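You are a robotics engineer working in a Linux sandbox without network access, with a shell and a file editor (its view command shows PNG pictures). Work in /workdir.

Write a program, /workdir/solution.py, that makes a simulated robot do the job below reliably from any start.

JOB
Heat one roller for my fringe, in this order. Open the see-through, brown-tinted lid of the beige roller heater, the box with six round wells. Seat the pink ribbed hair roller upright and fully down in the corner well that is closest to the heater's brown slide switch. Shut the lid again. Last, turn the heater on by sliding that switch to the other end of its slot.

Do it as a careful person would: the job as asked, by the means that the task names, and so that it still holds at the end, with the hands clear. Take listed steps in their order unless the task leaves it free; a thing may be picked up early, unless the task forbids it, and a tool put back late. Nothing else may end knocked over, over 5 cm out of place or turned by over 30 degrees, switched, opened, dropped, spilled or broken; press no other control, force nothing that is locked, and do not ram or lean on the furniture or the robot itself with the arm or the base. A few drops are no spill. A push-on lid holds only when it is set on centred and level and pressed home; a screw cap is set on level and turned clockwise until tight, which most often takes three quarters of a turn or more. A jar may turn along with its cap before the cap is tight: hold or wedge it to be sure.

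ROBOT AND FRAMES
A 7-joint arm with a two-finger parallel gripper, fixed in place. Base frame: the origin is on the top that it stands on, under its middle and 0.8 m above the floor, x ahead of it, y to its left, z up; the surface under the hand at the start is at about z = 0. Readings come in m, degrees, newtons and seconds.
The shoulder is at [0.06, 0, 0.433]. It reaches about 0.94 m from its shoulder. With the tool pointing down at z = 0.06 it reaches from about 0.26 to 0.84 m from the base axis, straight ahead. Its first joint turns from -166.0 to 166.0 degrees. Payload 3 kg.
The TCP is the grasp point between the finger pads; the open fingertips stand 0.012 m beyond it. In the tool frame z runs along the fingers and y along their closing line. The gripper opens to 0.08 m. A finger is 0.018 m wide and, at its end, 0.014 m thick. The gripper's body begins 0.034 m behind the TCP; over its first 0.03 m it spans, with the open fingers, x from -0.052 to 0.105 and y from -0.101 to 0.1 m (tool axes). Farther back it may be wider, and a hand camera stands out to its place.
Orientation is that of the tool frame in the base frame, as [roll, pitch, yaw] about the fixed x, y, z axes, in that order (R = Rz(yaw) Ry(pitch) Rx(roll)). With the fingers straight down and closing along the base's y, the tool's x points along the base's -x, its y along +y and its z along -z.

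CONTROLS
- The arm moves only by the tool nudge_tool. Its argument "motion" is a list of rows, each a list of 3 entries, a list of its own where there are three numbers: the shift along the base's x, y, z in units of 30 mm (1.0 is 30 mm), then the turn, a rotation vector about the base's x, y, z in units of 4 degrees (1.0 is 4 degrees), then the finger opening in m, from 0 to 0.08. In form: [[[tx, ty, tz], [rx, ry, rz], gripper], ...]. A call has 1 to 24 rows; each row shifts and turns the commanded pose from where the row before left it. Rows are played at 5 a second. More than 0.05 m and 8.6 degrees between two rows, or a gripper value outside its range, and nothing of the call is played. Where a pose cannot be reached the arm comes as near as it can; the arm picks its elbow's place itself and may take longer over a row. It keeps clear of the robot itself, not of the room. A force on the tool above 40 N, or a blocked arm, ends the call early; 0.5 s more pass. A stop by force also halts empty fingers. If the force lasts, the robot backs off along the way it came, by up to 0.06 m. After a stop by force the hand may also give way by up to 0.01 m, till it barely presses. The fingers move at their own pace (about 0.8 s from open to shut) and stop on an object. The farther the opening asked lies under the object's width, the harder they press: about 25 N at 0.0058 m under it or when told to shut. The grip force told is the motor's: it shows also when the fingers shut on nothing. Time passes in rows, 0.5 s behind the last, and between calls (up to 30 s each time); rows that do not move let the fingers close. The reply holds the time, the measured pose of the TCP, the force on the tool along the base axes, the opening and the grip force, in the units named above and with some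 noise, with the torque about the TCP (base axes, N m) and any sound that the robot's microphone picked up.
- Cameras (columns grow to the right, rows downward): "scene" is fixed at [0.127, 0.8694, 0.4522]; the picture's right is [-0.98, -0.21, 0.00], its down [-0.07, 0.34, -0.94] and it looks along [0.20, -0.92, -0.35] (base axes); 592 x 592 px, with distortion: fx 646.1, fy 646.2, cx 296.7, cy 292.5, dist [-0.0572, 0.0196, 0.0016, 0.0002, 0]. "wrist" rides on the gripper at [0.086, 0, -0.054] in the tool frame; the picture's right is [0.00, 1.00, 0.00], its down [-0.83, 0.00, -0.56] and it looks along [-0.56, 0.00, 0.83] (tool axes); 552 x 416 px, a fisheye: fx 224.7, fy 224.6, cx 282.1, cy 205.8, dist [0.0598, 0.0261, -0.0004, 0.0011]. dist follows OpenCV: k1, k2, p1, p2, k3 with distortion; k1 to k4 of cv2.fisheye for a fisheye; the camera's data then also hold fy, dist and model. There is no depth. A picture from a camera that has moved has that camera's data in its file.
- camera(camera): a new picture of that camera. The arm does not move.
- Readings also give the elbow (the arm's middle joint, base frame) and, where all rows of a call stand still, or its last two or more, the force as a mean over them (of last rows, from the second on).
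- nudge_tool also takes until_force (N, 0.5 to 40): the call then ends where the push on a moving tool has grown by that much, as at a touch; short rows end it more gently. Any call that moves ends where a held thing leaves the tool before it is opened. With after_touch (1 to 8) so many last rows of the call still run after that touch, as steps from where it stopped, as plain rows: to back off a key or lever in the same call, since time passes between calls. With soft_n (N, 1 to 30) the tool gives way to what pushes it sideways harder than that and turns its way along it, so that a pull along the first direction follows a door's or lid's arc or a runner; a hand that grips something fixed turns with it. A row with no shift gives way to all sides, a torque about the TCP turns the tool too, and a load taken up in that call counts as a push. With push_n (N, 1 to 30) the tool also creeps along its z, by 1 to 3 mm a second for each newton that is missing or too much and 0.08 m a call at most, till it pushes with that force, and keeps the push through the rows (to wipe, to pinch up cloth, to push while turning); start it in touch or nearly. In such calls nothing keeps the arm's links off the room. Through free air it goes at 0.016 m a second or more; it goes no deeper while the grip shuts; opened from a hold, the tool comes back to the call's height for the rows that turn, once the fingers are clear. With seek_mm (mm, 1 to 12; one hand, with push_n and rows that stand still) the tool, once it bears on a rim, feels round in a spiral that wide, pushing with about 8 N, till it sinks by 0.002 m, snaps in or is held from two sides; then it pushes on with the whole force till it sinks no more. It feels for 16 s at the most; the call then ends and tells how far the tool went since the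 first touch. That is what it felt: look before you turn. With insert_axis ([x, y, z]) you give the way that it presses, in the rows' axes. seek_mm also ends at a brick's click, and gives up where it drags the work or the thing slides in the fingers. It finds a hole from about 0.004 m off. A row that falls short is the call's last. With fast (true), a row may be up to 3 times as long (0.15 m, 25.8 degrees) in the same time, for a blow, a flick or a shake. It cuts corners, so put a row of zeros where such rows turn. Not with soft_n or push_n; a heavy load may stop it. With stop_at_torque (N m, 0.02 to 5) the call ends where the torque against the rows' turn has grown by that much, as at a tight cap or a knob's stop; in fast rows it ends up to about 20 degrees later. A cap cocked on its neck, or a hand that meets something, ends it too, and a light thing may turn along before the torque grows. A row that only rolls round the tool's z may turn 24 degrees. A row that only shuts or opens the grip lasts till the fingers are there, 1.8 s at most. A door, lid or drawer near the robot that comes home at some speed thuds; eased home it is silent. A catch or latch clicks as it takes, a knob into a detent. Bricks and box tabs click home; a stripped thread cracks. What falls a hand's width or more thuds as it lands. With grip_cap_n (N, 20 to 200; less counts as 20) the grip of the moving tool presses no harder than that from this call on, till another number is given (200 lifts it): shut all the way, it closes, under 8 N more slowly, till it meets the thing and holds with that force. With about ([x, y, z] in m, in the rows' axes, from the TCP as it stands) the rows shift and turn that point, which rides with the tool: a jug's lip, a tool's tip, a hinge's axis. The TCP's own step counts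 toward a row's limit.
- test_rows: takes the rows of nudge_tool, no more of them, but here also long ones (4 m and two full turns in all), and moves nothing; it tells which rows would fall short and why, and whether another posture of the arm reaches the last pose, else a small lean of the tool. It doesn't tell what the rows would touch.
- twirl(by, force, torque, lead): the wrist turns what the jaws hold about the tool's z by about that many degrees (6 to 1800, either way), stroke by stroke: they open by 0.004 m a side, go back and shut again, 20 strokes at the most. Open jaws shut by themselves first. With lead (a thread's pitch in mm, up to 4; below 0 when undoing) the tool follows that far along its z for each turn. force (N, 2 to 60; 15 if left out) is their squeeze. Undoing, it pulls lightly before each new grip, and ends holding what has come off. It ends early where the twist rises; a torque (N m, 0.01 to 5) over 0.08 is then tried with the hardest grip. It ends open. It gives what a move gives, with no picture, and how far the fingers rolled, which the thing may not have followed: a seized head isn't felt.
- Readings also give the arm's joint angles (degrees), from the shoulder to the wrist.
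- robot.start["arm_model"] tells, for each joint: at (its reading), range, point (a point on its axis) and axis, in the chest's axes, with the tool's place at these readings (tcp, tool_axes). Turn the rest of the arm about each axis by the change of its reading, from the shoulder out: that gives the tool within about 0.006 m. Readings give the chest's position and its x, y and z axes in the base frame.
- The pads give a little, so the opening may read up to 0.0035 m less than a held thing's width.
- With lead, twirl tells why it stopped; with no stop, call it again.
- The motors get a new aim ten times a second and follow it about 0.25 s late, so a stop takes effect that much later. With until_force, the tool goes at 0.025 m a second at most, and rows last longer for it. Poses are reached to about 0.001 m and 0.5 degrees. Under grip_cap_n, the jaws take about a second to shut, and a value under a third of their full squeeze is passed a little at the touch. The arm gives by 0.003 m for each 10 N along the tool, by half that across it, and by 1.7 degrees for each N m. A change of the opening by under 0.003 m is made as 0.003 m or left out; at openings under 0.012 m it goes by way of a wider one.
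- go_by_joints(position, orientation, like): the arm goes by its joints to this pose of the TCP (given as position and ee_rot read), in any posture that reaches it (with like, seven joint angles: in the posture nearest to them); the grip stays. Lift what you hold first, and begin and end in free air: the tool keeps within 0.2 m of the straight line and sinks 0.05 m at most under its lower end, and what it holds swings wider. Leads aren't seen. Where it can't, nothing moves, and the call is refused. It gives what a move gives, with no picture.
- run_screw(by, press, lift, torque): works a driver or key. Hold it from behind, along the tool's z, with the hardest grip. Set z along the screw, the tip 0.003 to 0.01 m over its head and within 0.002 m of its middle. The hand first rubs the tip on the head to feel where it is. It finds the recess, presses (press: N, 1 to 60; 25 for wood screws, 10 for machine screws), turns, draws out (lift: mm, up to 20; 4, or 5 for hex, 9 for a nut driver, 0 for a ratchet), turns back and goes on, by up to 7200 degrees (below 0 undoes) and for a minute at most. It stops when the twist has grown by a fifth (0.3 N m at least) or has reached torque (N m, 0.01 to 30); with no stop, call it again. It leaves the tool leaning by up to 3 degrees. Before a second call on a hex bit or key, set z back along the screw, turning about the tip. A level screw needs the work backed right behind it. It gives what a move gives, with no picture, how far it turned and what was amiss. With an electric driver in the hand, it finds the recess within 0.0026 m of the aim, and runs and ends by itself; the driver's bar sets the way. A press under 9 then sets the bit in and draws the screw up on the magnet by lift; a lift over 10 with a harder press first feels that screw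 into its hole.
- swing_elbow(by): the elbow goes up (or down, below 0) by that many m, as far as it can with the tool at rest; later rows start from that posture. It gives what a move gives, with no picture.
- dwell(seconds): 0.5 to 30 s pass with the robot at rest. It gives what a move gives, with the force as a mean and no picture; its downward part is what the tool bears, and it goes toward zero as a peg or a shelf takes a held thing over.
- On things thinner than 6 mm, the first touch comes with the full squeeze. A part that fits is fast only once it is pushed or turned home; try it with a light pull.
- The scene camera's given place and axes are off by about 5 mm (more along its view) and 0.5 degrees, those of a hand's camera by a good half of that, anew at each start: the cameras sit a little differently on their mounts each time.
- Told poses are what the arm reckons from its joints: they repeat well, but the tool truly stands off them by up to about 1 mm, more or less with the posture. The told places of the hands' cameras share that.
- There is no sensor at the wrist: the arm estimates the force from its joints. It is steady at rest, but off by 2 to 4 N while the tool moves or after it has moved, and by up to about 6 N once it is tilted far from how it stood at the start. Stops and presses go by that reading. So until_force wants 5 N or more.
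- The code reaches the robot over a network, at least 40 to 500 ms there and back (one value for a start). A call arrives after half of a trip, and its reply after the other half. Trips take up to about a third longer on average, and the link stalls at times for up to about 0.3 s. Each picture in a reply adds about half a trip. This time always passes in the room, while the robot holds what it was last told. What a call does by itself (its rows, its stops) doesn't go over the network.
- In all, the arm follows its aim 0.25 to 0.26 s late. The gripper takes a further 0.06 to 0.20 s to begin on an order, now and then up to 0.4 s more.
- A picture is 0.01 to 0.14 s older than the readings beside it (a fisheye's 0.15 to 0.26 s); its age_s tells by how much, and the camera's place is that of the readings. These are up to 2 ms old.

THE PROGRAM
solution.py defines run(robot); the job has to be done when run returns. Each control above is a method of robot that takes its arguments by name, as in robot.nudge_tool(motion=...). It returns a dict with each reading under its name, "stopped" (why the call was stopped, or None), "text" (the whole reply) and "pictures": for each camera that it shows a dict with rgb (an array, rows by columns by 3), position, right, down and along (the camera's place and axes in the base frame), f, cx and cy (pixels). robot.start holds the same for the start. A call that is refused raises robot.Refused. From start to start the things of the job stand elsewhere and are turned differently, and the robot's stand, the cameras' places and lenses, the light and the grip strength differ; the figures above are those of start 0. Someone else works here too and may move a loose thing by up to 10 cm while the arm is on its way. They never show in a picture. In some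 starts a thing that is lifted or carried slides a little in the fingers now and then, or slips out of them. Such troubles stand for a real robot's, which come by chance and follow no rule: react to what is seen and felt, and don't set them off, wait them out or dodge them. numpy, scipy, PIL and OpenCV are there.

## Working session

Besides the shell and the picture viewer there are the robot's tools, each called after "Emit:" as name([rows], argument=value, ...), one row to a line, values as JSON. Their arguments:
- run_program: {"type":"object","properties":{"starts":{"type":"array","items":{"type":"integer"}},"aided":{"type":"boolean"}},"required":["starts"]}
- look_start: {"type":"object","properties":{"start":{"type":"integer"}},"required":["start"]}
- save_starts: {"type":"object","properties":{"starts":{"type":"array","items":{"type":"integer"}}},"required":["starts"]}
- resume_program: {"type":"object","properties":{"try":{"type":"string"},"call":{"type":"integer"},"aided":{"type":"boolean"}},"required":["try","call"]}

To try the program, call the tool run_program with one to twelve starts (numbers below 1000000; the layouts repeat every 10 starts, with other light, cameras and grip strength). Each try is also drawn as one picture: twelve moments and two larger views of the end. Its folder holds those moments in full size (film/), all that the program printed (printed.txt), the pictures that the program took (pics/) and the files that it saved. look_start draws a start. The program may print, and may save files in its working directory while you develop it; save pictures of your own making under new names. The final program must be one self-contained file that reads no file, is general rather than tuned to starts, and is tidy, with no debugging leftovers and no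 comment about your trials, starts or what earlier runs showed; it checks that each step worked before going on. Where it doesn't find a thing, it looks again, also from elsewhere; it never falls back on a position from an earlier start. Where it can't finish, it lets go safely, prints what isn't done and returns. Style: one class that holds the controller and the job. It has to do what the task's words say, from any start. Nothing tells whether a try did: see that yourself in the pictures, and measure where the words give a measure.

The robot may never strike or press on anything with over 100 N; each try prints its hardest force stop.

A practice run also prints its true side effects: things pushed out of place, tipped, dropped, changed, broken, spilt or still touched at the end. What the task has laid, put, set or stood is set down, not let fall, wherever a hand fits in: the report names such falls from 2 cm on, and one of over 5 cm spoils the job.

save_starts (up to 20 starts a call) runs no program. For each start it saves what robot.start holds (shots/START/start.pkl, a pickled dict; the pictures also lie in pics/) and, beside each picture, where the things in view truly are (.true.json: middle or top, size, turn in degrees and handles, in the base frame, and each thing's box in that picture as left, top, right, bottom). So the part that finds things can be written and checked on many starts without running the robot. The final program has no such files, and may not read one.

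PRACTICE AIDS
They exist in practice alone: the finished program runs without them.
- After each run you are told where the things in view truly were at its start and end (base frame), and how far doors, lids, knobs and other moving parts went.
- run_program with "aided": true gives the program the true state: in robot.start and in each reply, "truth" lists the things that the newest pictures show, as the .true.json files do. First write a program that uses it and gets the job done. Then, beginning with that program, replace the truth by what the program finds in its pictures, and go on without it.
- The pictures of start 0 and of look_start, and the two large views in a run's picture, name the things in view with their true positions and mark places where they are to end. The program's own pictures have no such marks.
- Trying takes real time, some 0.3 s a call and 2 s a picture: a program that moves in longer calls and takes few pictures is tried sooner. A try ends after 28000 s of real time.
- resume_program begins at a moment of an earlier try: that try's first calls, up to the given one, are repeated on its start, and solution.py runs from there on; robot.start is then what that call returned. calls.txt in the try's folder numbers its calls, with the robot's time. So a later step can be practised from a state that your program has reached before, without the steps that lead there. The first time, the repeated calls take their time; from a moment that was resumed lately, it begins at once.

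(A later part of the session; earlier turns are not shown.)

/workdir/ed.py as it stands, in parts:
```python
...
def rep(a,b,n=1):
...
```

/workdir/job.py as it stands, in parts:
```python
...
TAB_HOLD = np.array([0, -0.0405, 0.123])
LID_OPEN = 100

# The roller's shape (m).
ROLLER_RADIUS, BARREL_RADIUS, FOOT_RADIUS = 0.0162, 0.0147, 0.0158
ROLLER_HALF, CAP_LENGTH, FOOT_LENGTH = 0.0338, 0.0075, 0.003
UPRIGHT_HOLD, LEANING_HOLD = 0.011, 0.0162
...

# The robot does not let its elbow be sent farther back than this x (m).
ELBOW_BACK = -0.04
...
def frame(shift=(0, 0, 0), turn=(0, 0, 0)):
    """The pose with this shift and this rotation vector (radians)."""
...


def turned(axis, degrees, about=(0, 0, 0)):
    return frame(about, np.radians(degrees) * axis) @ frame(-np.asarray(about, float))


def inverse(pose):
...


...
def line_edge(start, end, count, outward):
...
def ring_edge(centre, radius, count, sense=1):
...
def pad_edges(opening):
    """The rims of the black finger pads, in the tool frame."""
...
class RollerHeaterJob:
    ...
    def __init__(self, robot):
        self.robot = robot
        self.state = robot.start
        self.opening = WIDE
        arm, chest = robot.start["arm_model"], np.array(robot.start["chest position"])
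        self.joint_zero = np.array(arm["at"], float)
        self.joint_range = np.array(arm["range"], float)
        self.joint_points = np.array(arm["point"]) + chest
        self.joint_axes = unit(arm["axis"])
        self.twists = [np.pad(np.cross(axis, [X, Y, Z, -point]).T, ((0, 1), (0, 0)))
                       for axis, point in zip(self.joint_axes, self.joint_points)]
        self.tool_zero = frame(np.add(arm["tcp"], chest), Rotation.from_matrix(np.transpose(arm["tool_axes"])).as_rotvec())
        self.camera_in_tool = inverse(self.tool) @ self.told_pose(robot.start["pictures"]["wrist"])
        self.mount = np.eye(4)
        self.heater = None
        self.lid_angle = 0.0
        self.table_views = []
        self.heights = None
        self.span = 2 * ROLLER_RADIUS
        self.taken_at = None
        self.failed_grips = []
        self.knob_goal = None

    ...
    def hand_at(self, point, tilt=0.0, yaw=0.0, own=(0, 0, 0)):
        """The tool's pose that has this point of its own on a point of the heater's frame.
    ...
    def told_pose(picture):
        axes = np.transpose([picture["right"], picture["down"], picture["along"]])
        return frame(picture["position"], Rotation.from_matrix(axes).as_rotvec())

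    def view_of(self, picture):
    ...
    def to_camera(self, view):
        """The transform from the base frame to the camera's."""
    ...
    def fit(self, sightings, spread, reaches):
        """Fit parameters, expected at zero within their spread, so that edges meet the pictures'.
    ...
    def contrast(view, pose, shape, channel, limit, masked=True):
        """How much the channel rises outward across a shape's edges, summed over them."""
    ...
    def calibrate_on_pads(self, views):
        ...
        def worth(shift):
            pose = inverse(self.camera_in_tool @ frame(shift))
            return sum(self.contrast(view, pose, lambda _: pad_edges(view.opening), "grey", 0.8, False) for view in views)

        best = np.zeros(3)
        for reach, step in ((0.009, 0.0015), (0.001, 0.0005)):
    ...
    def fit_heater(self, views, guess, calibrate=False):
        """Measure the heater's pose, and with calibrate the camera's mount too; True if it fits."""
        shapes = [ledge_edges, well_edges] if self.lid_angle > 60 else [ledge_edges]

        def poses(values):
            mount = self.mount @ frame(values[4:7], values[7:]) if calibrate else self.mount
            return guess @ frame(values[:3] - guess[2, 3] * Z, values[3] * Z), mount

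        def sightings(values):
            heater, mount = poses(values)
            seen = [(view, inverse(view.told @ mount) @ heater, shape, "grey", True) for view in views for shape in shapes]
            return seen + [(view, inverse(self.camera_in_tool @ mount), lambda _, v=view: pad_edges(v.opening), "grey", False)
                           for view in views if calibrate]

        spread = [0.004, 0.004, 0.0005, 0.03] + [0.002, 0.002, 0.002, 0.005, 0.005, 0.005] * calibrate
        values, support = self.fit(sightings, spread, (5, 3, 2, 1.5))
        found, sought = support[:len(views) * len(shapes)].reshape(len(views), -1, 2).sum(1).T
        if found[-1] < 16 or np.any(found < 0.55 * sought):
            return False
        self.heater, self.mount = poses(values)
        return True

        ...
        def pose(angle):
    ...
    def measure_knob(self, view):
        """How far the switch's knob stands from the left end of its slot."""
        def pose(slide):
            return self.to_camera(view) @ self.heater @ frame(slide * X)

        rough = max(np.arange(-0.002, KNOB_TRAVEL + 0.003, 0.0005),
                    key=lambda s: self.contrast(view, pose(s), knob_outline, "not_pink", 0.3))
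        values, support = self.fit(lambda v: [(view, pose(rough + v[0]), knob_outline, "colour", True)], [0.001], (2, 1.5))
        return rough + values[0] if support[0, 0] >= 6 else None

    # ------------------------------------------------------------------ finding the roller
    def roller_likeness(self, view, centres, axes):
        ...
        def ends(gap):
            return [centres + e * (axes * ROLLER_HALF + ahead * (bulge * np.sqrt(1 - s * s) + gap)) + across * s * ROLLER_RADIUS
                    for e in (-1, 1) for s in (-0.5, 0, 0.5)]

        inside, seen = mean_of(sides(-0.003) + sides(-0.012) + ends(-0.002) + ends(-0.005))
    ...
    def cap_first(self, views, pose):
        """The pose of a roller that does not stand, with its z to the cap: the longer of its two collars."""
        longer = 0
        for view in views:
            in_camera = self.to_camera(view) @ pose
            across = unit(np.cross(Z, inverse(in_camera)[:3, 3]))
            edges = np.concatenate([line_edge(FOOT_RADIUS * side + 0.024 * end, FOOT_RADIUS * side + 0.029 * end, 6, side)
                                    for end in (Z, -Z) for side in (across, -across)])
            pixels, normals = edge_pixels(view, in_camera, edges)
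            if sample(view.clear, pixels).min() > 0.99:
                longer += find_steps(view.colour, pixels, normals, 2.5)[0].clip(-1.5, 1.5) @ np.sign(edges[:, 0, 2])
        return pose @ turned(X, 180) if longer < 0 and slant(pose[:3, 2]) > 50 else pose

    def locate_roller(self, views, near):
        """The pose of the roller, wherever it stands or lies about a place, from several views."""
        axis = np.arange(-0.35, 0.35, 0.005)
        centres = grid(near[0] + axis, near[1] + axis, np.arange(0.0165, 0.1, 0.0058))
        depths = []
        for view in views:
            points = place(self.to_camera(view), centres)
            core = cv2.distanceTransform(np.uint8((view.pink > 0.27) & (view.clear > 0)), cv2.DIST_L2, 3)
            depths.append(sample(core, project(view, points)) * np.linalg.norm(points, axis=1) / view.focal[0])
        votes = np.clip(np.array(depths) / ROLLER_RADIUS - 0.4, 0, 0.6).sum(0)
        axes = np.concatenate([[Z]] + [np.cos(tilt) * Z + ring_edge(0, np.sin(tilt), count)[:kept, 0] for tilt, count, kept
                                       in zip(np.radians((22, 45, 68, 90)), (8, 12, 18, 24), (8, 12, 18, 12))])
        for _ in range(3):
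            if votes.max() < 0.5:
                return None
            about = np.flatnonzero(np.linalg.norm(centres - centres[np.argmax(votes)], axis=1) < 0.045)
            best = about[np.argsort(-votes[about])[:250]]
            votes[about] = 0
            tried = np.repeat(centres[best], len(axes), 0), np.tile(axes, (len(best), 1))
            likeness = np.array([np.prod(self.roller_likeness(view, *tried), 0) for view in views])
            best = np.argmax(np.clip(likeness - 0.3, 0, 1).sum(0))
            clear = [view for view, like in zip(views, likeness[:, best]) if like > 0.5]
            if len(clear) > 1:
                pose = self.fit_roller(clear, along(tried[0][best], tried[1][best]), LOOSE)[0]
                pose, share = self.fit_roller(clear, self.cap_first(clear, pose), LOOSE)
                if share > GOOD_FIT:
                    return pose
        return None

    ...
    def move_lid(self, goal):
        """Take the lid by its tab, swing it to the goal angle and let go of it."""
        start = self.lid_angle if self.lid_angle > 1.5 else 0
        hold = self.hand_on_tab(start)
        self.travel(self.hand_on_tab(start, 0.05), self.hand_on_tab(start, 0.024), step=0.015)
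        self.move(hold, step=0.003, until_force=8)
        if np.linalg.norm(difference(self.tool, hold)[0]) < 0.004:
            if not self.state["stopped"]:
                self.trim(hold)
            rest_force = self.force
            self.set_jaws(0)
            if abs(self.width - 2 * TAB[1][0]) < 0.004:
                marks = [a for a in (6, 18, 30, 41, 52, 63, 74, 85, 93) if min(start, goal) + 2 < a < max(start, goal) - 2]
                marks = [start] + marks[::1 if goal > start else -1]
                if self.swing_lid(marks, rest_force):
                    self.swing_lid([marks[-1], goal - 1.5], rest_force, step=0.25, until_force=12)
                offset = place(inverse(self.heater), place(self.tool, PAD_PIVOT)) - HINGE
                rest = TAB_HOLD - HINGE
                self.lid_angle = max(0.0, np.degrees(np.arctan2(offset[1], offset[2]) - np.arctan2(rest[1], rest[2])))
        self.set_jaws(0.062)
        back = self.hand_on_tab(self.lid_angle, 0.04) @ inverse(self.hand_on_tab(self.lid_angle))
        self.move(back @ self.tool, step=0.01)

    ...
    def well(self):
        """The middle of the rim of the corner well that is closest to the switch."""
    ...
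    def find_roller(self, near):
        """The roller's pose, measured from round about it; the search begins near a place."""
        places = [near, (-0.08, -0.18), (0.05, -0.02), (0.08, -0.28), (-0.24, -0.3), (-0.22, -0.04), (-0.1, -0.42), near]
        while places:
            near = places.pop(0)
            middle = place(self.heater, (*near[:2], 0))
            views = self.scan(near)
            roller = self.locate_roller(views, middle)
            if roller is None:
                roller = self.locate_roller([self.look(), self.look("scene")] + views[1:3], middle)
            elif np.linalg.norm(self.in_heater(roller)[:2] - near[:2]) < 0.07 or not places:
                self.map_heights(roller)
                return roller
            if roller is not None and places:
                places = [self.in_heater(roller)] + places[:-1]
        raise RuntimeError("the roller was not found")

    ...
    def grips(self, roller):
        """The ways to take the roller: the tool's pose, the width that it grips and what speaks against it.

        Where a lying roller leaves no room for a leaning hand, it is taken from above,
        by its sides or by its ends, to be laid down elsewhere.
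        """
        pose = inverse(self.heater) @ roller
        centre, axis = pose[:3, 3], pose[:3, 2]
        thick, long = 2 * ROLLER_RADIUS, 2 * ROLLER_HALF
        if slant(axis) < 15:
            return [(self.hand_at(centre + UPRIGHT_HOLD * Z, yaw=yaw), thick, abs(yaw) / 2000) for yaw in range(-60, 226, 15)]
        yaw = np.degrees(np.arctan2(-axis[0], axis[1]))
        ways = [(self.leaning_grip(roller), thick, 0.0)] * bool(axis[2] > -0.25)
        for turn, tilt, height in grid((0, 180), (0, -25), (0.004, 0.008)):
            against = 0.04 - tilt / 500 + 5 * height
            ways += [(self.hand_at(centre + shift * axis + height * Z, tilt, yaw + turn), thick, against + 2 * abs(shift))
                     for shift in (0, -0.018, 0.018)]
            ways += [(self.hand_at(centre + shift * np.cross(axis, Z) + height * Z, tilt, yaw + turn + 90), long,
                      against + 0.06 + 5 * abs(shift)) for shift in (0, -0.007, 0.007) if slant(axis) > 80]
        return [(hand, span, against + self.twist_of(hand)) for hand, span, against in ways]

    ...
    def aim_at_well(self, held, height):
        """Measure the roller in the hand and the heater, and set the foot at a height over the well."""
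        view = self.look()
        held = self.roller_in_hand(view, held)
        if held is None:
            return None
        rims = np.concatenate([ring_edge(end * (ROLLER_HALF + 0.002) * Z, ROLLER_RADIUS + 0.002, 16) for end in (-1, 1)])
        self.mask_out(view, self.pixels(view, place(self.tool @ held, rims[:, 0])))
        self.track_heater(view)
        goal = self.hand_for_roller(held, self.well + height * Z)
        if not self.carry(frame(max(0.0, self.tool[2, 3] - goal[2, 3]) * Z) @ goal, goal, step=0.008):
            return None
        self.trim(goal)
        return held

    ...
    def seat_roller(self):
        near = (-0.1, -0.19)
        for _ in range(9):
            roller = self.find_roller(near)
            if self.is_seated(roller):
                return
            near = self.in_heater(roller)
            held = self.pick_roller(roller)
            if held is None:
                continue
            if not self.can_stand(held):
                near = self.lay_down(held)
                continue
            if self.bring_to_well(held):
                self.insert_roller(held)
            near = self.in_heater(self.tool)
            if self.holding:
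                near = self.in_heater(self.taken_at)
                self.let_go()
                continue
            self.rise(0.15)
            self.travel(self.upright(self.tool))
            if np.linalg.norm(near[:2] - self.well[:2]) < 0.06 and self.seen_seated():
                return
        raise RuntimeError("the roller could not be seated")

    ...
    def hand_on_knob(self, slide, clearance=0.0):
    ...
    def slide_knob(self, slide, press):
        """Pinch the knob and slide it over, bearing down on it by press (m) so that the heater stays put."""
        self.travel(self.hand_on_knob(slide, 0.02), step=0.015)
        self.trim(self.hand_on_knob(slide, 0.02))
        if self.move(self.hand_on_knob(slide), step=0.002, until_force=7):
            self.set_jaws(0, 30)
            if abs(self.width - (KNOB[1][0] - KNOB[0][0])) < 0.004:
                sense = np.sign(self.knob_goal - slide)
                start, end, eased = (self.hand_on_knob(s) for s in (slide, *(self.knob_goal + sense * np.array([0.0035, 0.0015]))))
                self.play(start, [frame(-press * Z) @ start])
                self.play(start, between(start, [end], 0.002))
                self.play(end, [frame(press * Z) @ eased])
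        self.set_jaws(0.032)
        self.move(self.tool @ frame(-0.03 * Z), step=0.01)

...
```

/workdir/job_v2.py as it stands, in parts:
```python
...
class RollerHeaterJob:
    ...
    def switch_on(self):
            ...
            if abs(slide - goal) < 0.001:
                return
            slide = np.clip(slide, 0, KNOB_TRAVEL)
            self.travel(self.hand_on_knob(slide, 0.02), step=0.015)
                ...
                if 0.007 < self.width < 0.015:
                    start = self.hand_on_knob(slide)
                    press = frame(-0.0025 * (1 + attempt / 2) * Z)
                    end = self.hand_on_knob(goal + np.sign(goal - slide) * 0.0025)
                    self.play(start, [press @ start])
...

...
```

```bash
cd /workdir && awk 'length > 120 {print FILENAME": "FNR": "length}' job.py; python -m pyflakes job.py 2>&1 | head; python - <<'E'
import ast,re
s=open('job.py').read()
t=ast.parse(s)
names=set()
for n in ast.walk(t):
    if isinstance(n,(ast.FunctionDef,)): names.add(n.name)
for n in t.body:
    if isinstance(n,ast.Assign):
        for x in ast.walk(n.targets[0]):
            if isinstance(x,ast.Name): names.add(x.id)
for n in sorted(names):
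    c=len(re.findall(r'\b'+n+r'\b',s))
    if c<2: print('unused',n)
for a in sorted(set(re.findall(r'self\.(\w+) =',s))):
    if len(re.findall(r'self\.'+a+r'\b',s))<2: print('attr',a)
E
cat mkdev.sh; cat dev.py; cat ed.py; ls runs | tail -20
```

```text
job.py: 298: 123
job.py: 617: 122
job.py: 680: 123
job.py: 681: 126
job.py: 765: 123
job.py: 788: 128
job.py: 807: 124
job.py: 821: 122
job.py: 838: 123
job.py: 966: 123
job.py: 1033: 121
job.py: 1069: 126
job.py: 1074: 122
job.py: 1238: 121
job.py: 1313: 131
python3.13: No module named pyflakes
unused __init__
#!/bin/bash
cat job.py dev.py $1 > solution.py


# ======================= dev wrapper =======================
import pickle, time, traceback, functools
_trace = open('trace.txt', 'w'); _print = print
def dprint(*a): _print(*a, file=_trace); _trace.flush()
np.set_printoptions(precision=4, suppress=True, linewidth=220)
class Rec:
    def __init__(s, robot):
        s.r = robot; s.start = robot.start; s.Refused = robot.Refused; s.log = [('start', {}, dict(robot.start))]; s.T = {}; s.job = None; s.note(robot.start)
    def note(s, o):
        for t in o.get('truth') or []: s.T[t['name']] = t
    def __getattr__(s, name):
        def call(**kw):
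            try: o = getattr(s.r, name)(**kw)
            except s.Refused as e:
                s.log.append((name, kw, ('refused', str(e)))); dprint('   REFUSED', name, e); raise
            s.log.append((name, kw, dict(o))); s.note(o)
            if name not in ('camera', 'dwell') and 'position' in o:
                H = s.job.heater if s.job.heater is not None else np.eye(4)
                ex = {k: v for k, v in o.items() if k not in ('stopped','text','clock','position','ee_rot','force','mean force','ft_torque','gripper_width','gripper_force','joint angles','elbow',"joints allow a turn about the tool's z of",'chest position','chest axes','truth','pictures')}
                op = {k: (np.round(v) if k == 'like' else v) for k, v in kw.items() if k not in ('motion', 'position', 'orientation')}
                lid = s.T.get('roller heater lid', {}).get('now', ''); sw = s.T.get('roller heater switch', {}).get('now', '')
                dprint(f"  #{len(s.log)-1} {o['clock']:.0f}s", place(inverse(H), o['position']), 'F', np.round(H[:3, :3].T @ o['force']), 'w', o['gripper_width'], round(o['gripper_force']), 'q', np.round(o['joint angles']).astype(int), lid, sw, op or '', ex or '', (o['stopped'] or '')[:90])
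            return o
        return call
def trueH(T):
    l = T.get('roller heater lid')
    if not l: return None
    w = np.array(T['front right roller well']['top']); k = np.array(l['pivot']); ax = l['axis']; yaw = np.arctan2(-ax[1], -ax[0])
    R = frame(turn=(0, 0, yaw)); c = (w - place(R, (0.0617, -0.0122, 0.03)) + k - place(R, (0, 0.0905, 0.058))) / 2
    return frame(c * (1, 1, 0)) @ R
def desc(p): return None if p is None else f"c {p[:3,3]} ax {np.round(p[:3,2],3)}"
def instrument(job, rec):
    def wrap(name, show):
        if not hasattr(job, name): return
        f = getattr(job, name)
        def g(*a, **k):
            t = time.process_time(); r = f(*a, **k)
            try: dprint(f'{name} [{time.process_time()-t:.1f}s]', show(r, a))
            except Exception: traceback.print_exc()
            return r
        setattr(job, name, g)
    last = {}
    m0 = job.move
    def move(*poses, step=0.03, **k):
        m = job.margin(job.route(poses, step))
        if m < 3: dprint('LOWMARGIN', round(m))
        return m0(*poses, step=step, **k)
    job.move = move
    f0 = job.fit
    def fit(*a, **k):
        r = f0(*a, **k); last['s'] = r[1].tolist(); return r
    job.fit = fit
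    def heater(r, a):
        H = trueH(rec.T); e = ''
        if H is not None and job.heater is not None:
            D = inverse(H) @ job.heater; e = f'err {np.round(D[:3,3]*1000,1)} {np.degrees(D[1,0]):.1f}'
        return f"{r} {e} {last['s']} at {None if job.heater is None else job.heater[:3,3]}"
    def rol(r, a):
        t = rec.T.get('pink hair roller'); e = ''
        if t and r is not None: e = f"errH {np.round(job.heater[:3,:3].T@(r[:3,3]-t['centre'])*1000,1)} tilt {t['tilt']}"
        return f"{desc(r)} {e}"
    wrap('fit_heater', heater); wrap('calibrate_on_pads', lambda r, a: job.mount[:3, 3]); wrap('spot_lid', lambda r, a: r)
    wrap('match_ledge', lambda r, a: None if r is None else (r[:3, 3], round(np.degrees(np.arctan2(r[1, 0], r[0, 0])))))
    wrap('measure_lid', lambda r, a: (r, rec.T.get('roller heater lid', {}).get('now'), last['s']))
    wrap('measure_knob', lambda r, a: (r, rec.T.get('roller heater switch', {}).get('now'), last['s']))
    wrap('fit_roller', lambda r, a: (rol(r[0], a), round(float(r[1]), 2))); wrap('map_heights', lambda r, a: ''); wrap('locate_roller', lambda r, a: desc(r)); wrap('seen_seated', lambda r, a: r); wrap('lay_down', lambda r, a: r); wrap('pick_roller', lambda r, a: desc(r))
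    wrap('roller_in_hand', lambda r, a: desc(r)); wrap('limber', lambda r, a: r); wrap('can_follow', lambda r, a: r); wrap('choose_grip', lambda r, a: (job.yaw_of(r), round(slant(r[:3,2])), job.opening, job.crowding(r, job.opening))); wrap('survey', lambda r, a: (job.mount[:3, 3], cv2.Rodrigues(job.mount[:3, :3])[0].ravel()))
def run(robot):
    rec = Rec(robot); job = RollerHeaterJob(rec); rec.job = job; instrument(job, rec)
    try: job.run()
    except Exception: traceback.print_exc(file=__import__('sys').stdout)
    finally:
        if 'replay' not in vars(robot): pickle.dump(rec.log, open('log.pkl', 'wb'))
import re
s=open('job.py').read()
def rep(a,b,n=1):
    global s
    assert s.count(a)==n,(a,s.count(a)); s=s.replace(a,b)
def repdef(name,new):
    global s
    m=re.search(r'(    @\w+\n)?    def '+name+r'\(.*?(?=\n\n    (def |@|# ---))',s,re.S); assert m,name
    s=s[:m.start()]+new.strip('\n')+s[m.end():]
010_start19
011_start20
011_start21
011_start22
011_start24
012_start24
012_start25
012_start26
012_start27
013_start100
013_start101
013_start102
014_start23
014_start27
014_start28
014_start29
015_start23
015_start28
015_start30
015_start31
```

```bash
cd /workdir && grep -n "" runs/015_start31/trace.txt | sed -n 60,140p | cut -c1-230
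```

```text
60:  #58 89s [-0.1998 -0.19    0.276 ] F [-0. -2.  1.] w 0.0799 0 q [ 66  19 -14 118   6  44  58] 100.0 0.0   
61:fit_roller [0.4s] ('c [0.3722 0.3673 0.0318] ax [0.001 0.001 1.   ] errH [ 0.4 -0.8 -3.2] tilt 0', 0.99)
62:fit_roller [0.3s] ('c [0.3722 0.3673 0.0318] ax [0.001 0.    1.   ] errH [ 0.4 -0.8 -3.2] tilt 0', 0.99)
63:locate_roller [1.5s] c [0.3722 0.3673 0.0318] ax [0.001 0.    1.   ]
64:map_heights [0.2s] 
65:limber [0.1s] True
66:can_follow [0.0s] True
67:choose_grip [0.1s] (np.float64(60.0), 0, 0.060399999999999995, np.float64(0.0))
68:  #62 95s [-0.0939 -0.1503  0.0981] F [-0. -3. -1.] w 0.0591 0 q [ 58  31  -6 137  14  13  24] 100.0 0.0   
69:fit_roller [0.1s] ('c [0.3709 0.3665 0.033 ] ax [-0.009 -0.001  1.   ] errH [ 1.8 -1.1 -2. ] tilt 0', 0.9)
70:  #65 98s [-0.0932 -0.1504  0.0986] F [-1. -2. -1.] w 0.0591 0 q [ 58  31  -6 137  14  13  24] 100.0 0.0   
71:  #66 98s [-0.0925 -0.1513  0.0985] F [-1. -2. -1.] w 0.0591 0 q [ 58  31  -6 137  14  13  24] 100.0 0.0   
72:  #67 102s [-0.0922 -0.1504  0.0442] F [-1. -3.  0.] w 0.0591 0 q [ 56  40  -3 133  15   7  23] 100.0 0.0 {'until_force': 7}  
73:  #68 103s [-0.0925 -0.1514  0.0432] F [-1. -1.  1.] w 0.0591 0 q [ 55  40  -2 133  15   7  23] 100.0 0.0   
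74:  #69 104s [-0.0927 -0.15    0.0444] F [-0. -2.  1.] w 0.0591 0 q [ 54  40  -2 133  15   7  23] 100.0 0.0   
75:  #70 105s [-0.0929 -0.1504  0.0444] F [-1. -2.  0.] w 0.0329 29 q [ 56  40  -3 133  15   7  23] 100.0 0.0 {'grip_cap_n': 40}  
76:  #71 107s [-0.0922 -0.1507  0.059 ] F [-2. -3. -0.] w 0.0329 28 q [ 56  37  -4 134  15   8  23] 100.0 0.0   
77:fit_roller [0.2s] ('c [0.3707 0.3661 0.047 ] ax [-0.007 -0.002  1.   ] errH [ 2.3 -1.  -2. ] tilt 0', 0.93)
78:fit_roller [0.2s] ('c [0.3707 0.3661 0.047 ] ax [-0.007 -0.002  1.   ] errH [ 2.3 -1.  -2. ] tilt 0', 0.93)
79:roller_in_hand [1.1s] c [ 0.0001 -0.0001  0.012 ] ax [ 0.005 -0.002 -1.   ]
80:pick_roller [1.5s] c [ 0.0001 -0.0001  0.012 ] ax [ 0.005 -0.002 -1.   ]
81:  #74 111s [-0.0927 -0.1506  0.1321] F [-1. -2. -2.] w 0.0 22 q [ 60  25  -8 139  12  16  26] 100.0 0.0  {'stopped in row 4': 'the held thing left the tool; the commanded pose is now the measured one'} stopped in row 4: the hel
82:  #75 112s [-0.0922 -0.1505  0.1501] F [-0. -2.  0.] w 0.0 22 q [ 61  22  -9 140  11  18  27] 100.0 0.0   
83:  #76 112s [-0.0926 -0.1504  0.1499] F [-0. -2.  0.] w 0.0 21 q [ 61  22  -9 140  11  18  27] 100.0 0.0   
84:limber [0.1s] True
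85:  #77 114s [-0.0922 -0.15    0.275 ] F [-0. -2.  0.] w 0.0794 0 q [ 63   3 -13 141   1  36  33] 100.0 0.0   
86:limber [0.1s] True
87:  #78 116s [-0.0928 -0.0603  0.2747] F [-1. -3. -1.] w 0.0794 0 q [ 57   4 -18 140   2  37  47] 100.0 0.0   
88:limber [0.1s] True
89:  #81 119s [ 0.0071 -0.1509  0.2746] F [-1. -2.  0.] w 0.0794 0 q [ 64 -12 -14 159  -5  33  64] 100.0 0.0   
90:limber [0.0s] True
91:  #84 122s [-0.0926 -0.2313  0.2754] F [-2. -2.  0.] w 0.0794 0 q [ 67   5  -8 138   1  37  68] 100.0 0.0   
92:limber [0.0s] True
93:  #87 126s [-0.1938 -0.1496  0.2747] F [ 0. -1. -2.] w 0.0794 0 q [ 59  18 -10 120   4  42  56] 100.0 0.0   
94:fit_roller [0.2s] ('c [0.3723 0.3661 0.0319] ax [0.002 0.004 1.   ] errH [ 0.4 -0.6 -3.1] tilt 0', 1.0)
95:fit_roller [0.3s] ('c [0.3723 0.3661 0.0319] ax [0.002 0.004 1.   ] errH [ 0.4 -0.6 -3.1] tilt 0', 0.99)
96:locate_roller [1.2s] c [0.3723 0.3661 0.0319] ax [0.002 0.004 1.   ]
97:map_heights [0.3s] 
98:limber [0.1s] True
99:can_follow [0.0s] True
100:choose_grip [0.2s] (np.float64(-15.000000000000028), 0, 0.060399999999999995, np.float64(0.006155500046663848))
101:  #91 133s [-0.0934 -0.1502  0.0972] F [-1. -2.  1.] w 0.0605 0 q [ 61  31  -8 136  19  13  95] 100.0 0.0   
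102:fit_roller [0.1s] ('c [0.3719 0.3681 0.0334] ax [-0.006  0.01   1.   ] errH [-0.7 -2.2 -1.6] tilt 0', 0.94)
103:  #94 135s [-0.0937 -0.151   0.0994] F [-1. -3.  0.] w 0.0605 0 q [ 61  31  -8 137  19  13  95] 100.0 0.0   
104:  #95 136s [-0.0954 -0.1511  0.0995] F [-1. -2.  0.] w 0.0605 0 q [ 62  31  -9 136  18  14  96] 100.0 0.0   
105:  #96 140s [-0.0937 -0.151   0.0432] F [-2. -3.  1.] w 0.0605 0 q [ 58  40  -4 132  21   8  94] 100.0 0.0 {'until_force': 7}  
106:  #97 140s [-0.0947 -0.15    0.0446] F [-2. -3.  1.] w 0.0605 0 q [ 57  40  -4 132  21   8  93] 100.0 0.0   
107:  #98 141s [-0.0944 -0.1515  0.0442] F [-2. -3. -1.] w 0.0605 0 q [ 58  40  -4 132  21   8  93] 100.0 0.0   
108:  #99 143s [-0.0945 -0.1515  0.0442] F [-2. -2. -1.] w 0.0327 28 q [ 58  40  -4 132  21   8  93] 100.0 0.0 {'grip_cap_n': 40}  
109:DROP at carry 3
110:  #100 144s [-0.0942 -0.1516  0.0585] F [-1. -3.  1.] w 0.0327 28 q [ 59  38  -5 134  21   9  94] 100.0 0.0   
111:  #101 145s [-0.0583 -0.1555  0.0592] F [-1. -1. -1.] w 0.0497 0 q [ 58  36  -3 140  22   5  93] 100.0 0.0   
112:  #102 146s [-0.0602 -0.1557  0.063 ] F [-2. -1.  9.] w 0.0348 28 q [ 58  35  -3 140  22   4  93] 100.0 0.0   
113:  #103 148s [-0.0604 -0.1557  0.0638] F [-1. -3. -0.] w 0.0505 0 q [ 58  35  -3 140  22   5  93] 100.0 0.0 {'grip_cap_n': 25}  
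114:  #104 150s [-0.0574 -0.1562  0.1037] F [-1. -2. -1.] w 0.0505 0 q [ 62  28  -8 143  21  10  95] 100.0 0.0   
115:pick_roller [0.4s] None
116:limber [0.3s] True
117:  #105 152s [-0.0575 -0.1558  0.2752] F [-1. -2.  1.] w 0.0799 0 q [ 72  -2 -22 147  -2  34 111] 100.0 0.0   
118:limber [0.1s] True
119:  #106 155s [-0.0936 -0.0592  0.2752] F [-1. -4.  1.] w 0.0799 0 q [ 64   4 -25 140   3  36  47] 100.0 0.0   
120:limber [0.1s] True
121:  #109 158s [ 0.007  -0.1501  0.2746] F [-2. -3. -1.] w 0.0799 0 q [ 70 -13 -20 159  -8  33  66] 100.0 0.0   
122:limber [0.0s] True
123:  #112 162s [-0.0927 -0.2294  0.2751] F [-1. -3.  0.] w 0.0799 0 q [ 74   5 -15 138   2  37  67] 100.0 0.0   
124:limber [0.0s] True
125:  #115 165s [-0.1946 -0.1492  0.2754] F [-0. -1.  1.] w 0.0799 0 q [ 67  18 -19 120   9  43  52] 100.0 0.0   
126:fit_roller [0.4s] ('c [0.3499 0.3529 0.0316] ax [-0.003  0.005  1.   ] errH [ 0.2 -0.  -3.4] tilt 0', 1.0)
127:fit_roller [0.3s] ('c [0.3498 0.3529 0.0317] ax [-0.003  0.005  1.   ] errH [ 0.2 -0.  -3.3] tilt 0', 1.0)
128:locate_roller [1.4s] c [0.3498 0.3529 0.0317] ax [-0.003  0.005  1.   ]
129:map_heights [0.3s] 
130:  #118 170s [-0.1941 -0.1498  0.275 ] F [-1. -2.  1.] w 0.0799 0 q [ 84  22 -37 119  19  45  46] 100.0 0.0 {'like': array([ 87.,  23., -39., 119.,  20.,  45.,  44.])}  
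131:  #119 171s [-0.1942 -0.1497  0.2752] F [-1. -2. -0.] w 0.0799 0 q [ 97  27 -51 118  29  48  39] 100.0 0.0 {'like': array([ 99.,  29., -53., 118.,  31.,  48.,  37.])}  
132:  #120 172s [-0.1946 -0.1498  0.275 ] F [-0. -2.  0.] w 0.0799 0 q [107  36 -63 117  41  53  32] 100.0 0.0 {'like': array([109.,  38., -65., 117.,  44.,  54.,  30.])}  
133:limber [0.2s] True
134:can_follow [0.0s] True
135:choose_grip [0.2s] (np.float64(-15.000000000000028), 0, 0.060399999999999995, np.float64(0.011077708458716598))
136:  #122 176s [-0.0676 -0.1555  0.0968] F [-2. -3. -1.] w 0.0605 0 q [110  47 -49 135  76  35  59] 100.0 0.0   
137:fit_roller [0.1s] ('c [0.349  0.3548 0.0336] ax [-0.007  0.01   1.   ] errH [-0.6 -2.  -1.4] tilt 0', 0.9)
138:  #125 179s [-0.069  -0.1578  0.0991] F [-2. -2.  0.] w 0.0605 0 q [110  47 -49 135  75  35  60] 100.0 0.0   
139:  #126 182s [-0.0688 -0.1584  0.0451] F [-1. -2.  2.] w 0.0605 0 q [105  54 -42 130  83  33  56] 100.0 0.0 {'until_force': 7}  
140:  #127 183s [-0.0689 -0.1582  0.0443] F [-1. -2.  2.] w 0.0605 0 q [105  54 -42 130  83  33  55] 100.0 0.0   
```

```bash
cd /workdir && cat > p1.py <<'E'
exec(open('ed.py').read())
rep('''        self.tool_zero = frame(np.add(arm["tcp"], chest), Rotation.from_matrix(np.transpose(arm["tool_axes"])).as_rotvec())
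''','''        self.tool_zero = with_axes(np.add(arm["tcp"], chest), arm["tool_axes"])
''')
rep('''def turned(axis, degrees''','''def with_axes(position, axes):
    """The pose at this position that has these x, y and z axes."""
    return frame(position, Rotation.from_matrix(np.transpose(axes)).as_rotvec())


def turned(axis, degrees''')
rep('''        axes = np.transpose([picture["right"], picture["down"], picture["along"]])
        return frame(picture["position"], Rotation.from_matrix(axes).as_rotvec())
''','''        return with_axes(picture["position"], [picture["right"], picture["down"], picture["along"]])
''')
rep('''            return sum(self.contrast(view, pose, lambda _: pad_edges(view.opening), "grey", 0.8, False) for view in views)
''','''            return sum(self.contrast(view, pose, lambda _: pad_edges(view.opening), "grey", 0.8, False)
                       for view in views)
''')
rep('''            seen = [(view, inverse(view.told @ mount) @ heater, shape, "grey", True) for view in views for shape in shapes]
            return seen + [(view, inverse(self.camera_in_tool @ mount), lambda _, v=view: pad_edges(v.opening), "grey", False)
                           for view in views if calibrate]
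''','''            seen = [(view, inverse(view.told @ mount) @ heater, shape, "grey", True)
                    for view in views for shape in shapes]
            pads = [(view, inverse(self.camera_in_tool @ mount), lambda _, v=view: pad_edges(v.opening), "grey", False)
                    for view in views if calibrate]
            return seen + pads
''')
rep('''        values, support = self.fit(lambda v: [(view, pose(rough + v[0]), knob_outline, "colour", True)], [0.001], (2, 1.5))
''','''        values, support = self.fit(lambda v: [(view, pose(rough + v[0]), knob_outline, "colour", True)],
                                   [0.001], (2, 1.5))
''')
rep('''            return [centres + e * (axes * ROLLER_HALF + ahead * (bulge * np.sqrt(1 - s * s) + gap)) + across * s * ROLLER_RADIUS
                    for e in (-1, 1) for s in (-0.5, 0, 0.5)]
''','''            return [centres + e * (axes * ROLLER_HALF + ahead * (bulge * np.sqrt(1 - s * s) + gap))
                    + across * s * ROLLER_RADIUS for e in (-1, 1) for s in (-0.5, 0, 0.5)]
''')
rep('''            values, support = self.fit(
                lambda v: [(view, self.to_camera(view) @ pose(v), shown, channel, True) for view in views], spread, reaches)
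''','''            def sightings(values):
                return [(view, self.to_camera(view) @ pose(values), shown, channel, True) for view in views]

            values, support = self.fit(sightings, spread, reaches)
''')
rep('''            edges = np.concatenate([line_edge(FOOT_RADIUS * side + 0.024 * end, FOOT_RADIUS * side + 0.029 * end, 6, side)
                                    for end in (Z, -Z) for side in (across, -across)])
''','''            edges = np.concatenate([line_edge(*(FOOT_RADIUS * side + z * end for z in (0.024, 0.029)), 6, side)
                                    for end in (Z, -Z) for side in (across, -across)])
''')
rep('''        axes = np.concatenate([[Z]] + [np.cos(tilt) * Z + ring_edge(0, np.sin(tilt), count)[:kept, 0] for tilt, count, kept
                                       in zip(np.radians((22, 45, 68, 90)), (8, 12, 18, 24), (8, 12, 18, 12))])
''','''        rings = [np.cos(tilt) * Z + ring_edge(0, np.sin(tilt), count)[:, 0]
                 for tilt, count in zip(np.radians((22, 45, 68, 90)), (8, 12, 18, 24))]
        axes = np.concatenate([[Z], *rings[:-1], rings[-1][:12]])
''')
rep('''                self.lid_angle = max(0.0, np.degrees(np.arctan2(offset[1], offset[2]) - np.arctan2(rest[1], rest[2])))
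''','''                self.lid_angle = max(0.0, np.degrees(np.arctan2(*offset[1:]) - np.arctan2(*rest[1:])))
''')
rep('''                marks = [a for a in (6, 18, 30, 41, 52, 63, 74, 85, 93) if min(start, goal) + 2 < a < max(start, goal) - 2]
                marks = [start] + marks[::1 if goal > start else -1]
''','''                marks = [a for a in LID_STAGES if min(start, goal) + 2 < a < max(start, goal) - 2]
                marks = [start] + marks[::1 if goal > start else -1]
''')
rep('''LID_OPEN = 100
''','''
# The lid's angle when it is open, and the angles at which the hand feels for strain on the way (degrees).
LID_OPEN, LID_STAGES = 100, (6, 18, 30, 41, 52, 63, 74, 85, 93)
''')
rep('''            return [(self.hand_at(centre + UPRIGHT_HOLD * Z, yaw=yaw), thick, abs(yaw) / 2000) for yaw in range(-60, 226, 15)]
''','''            return [(self.hand_at(centre + UPRIGHT_HOLD * Z, yaw=yaw), thick, abs(yaw) / 2000)
                    for yaw in range(-60, 226, 15)]
''')
rep('''            ways += [(self.hand_at(centre + shift * axis + height * Z, tilt, yaw + turn), thick, against + 2 * abs(shift))
                     for shift in (0, -0.018, 0.018)]
''','''            ways += [(self.hand_at(centre + shift * axis + height * Z, tilt, yaw + turn), thick,
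                      against + 2 * abs(shift)) for shift in (0, -0.018, 0.018)]
''')
rep('''        rims = np.concatenate([ring_edge(end * (ROLLER_HALF + 0.002) * Z, ROLLER_RADIUS + 0.002, 16) for end in (-1, 1)])
''','''        rims = np.concatenate([ring_edge(end * (ROLLER_HALF + 0.002), ROLLER_RADIUS + 0.002, 16) for end in (Z, -Z)])
''')
rep('''                start, end, eased = (self.hand_on_knob(s) for s in (slide, *(self.knob_goal + sense * np.array([0.0035, 0.0015]))))
''','''                start = self.hand_on_knob(slide)
                end, eased = (self.hand_on_knob(self.knob_goal + sense * beyond) for beyond in (0.0035, 0.0015))
''')
rep('''        places = [near, (-0.08, -0.18), (0.05, -0.02), (0.08, -0.28), (-0.24, -0.3), (-0.22, -0.04), (-0.1, -0.42), near]
''','''        places = [near, *SEARCH_PLACES, near]
''')
rep('''# The robot does not let its elbow''','''# The places in the heater's frame from over which the table before and beside it is searched, in turn.
SEARCH_PLACES = ((-0.08, -0.18), (0.05, -0.02), (0.08, -0.28), (-0.24, -0.3), (-0.22, -0.04), (-0.1, -0.42))

# The robot does not let its elbow''')
open('job.py','w').write(s)
E
python p1.py && awk 'length > 120 {print FILENAME": "FNR": "length}' job.py; python -c "import job"
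```

```text
(no output)
```

```bash
cd /workdir && cat > p1.py <<'E'
exec(open('ed.py').read())
rep('''        near = (-0.1, -0.19)
''','''        """Find, take and insert the roller, anew after each slip or miss, until it is seen in its well."""
        near = SEARCH_PLACES[0]
''')
rep('''        places = [near, *SEARCH_PLACES, near]
''','''        places = [near, *(other for other in SEARCH_PLACES if other is not near), near]
''')
rep('''SEARCH_PLACES = ((-0.08, -0.18),''','''SEARCH_PLACES = ((-0.1, -0.18),''')
open('job.py','w').write(s)
E
python p1.py && cp job.py job_v6.py && timeout 500 python sim.py 0 30 2>&1 | tail -8; ./mkdev.sh; tail -5 solution.py
```

```text
BAD 7 start7 calls 351 swings 55 room 10 pick0@0 fall(-0.03,-0.22,0.00,356) pick45@-4 fall(-0.15,-0.14,0.00,227) touch !HIT130 touch !HIT143 touch !HIT152 touch !HIT155 touch !HIT173 Trouble: the roller could not be seated. Trouble: the roller could not be seated. Trouble: the rolle...FAIL 32s
bad 1 of 30 room pct [2.295 5.969 7.428] sig [0.021 0.022 0.032] swings 18.1 picks [ 0  6 11  6  4  3]
    rec = Rec(robot); job = RollerHeaterJob(rec); rec.job = job; instrument(job, rec)
    try: job.run()
    except Exception: traceback.print_exc(file=__import__('sys').stdout)
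    finally:
        if 'replay' not in vars(robot): pickle.dump(rec.log, open('log.pkl', 'wb'))
```

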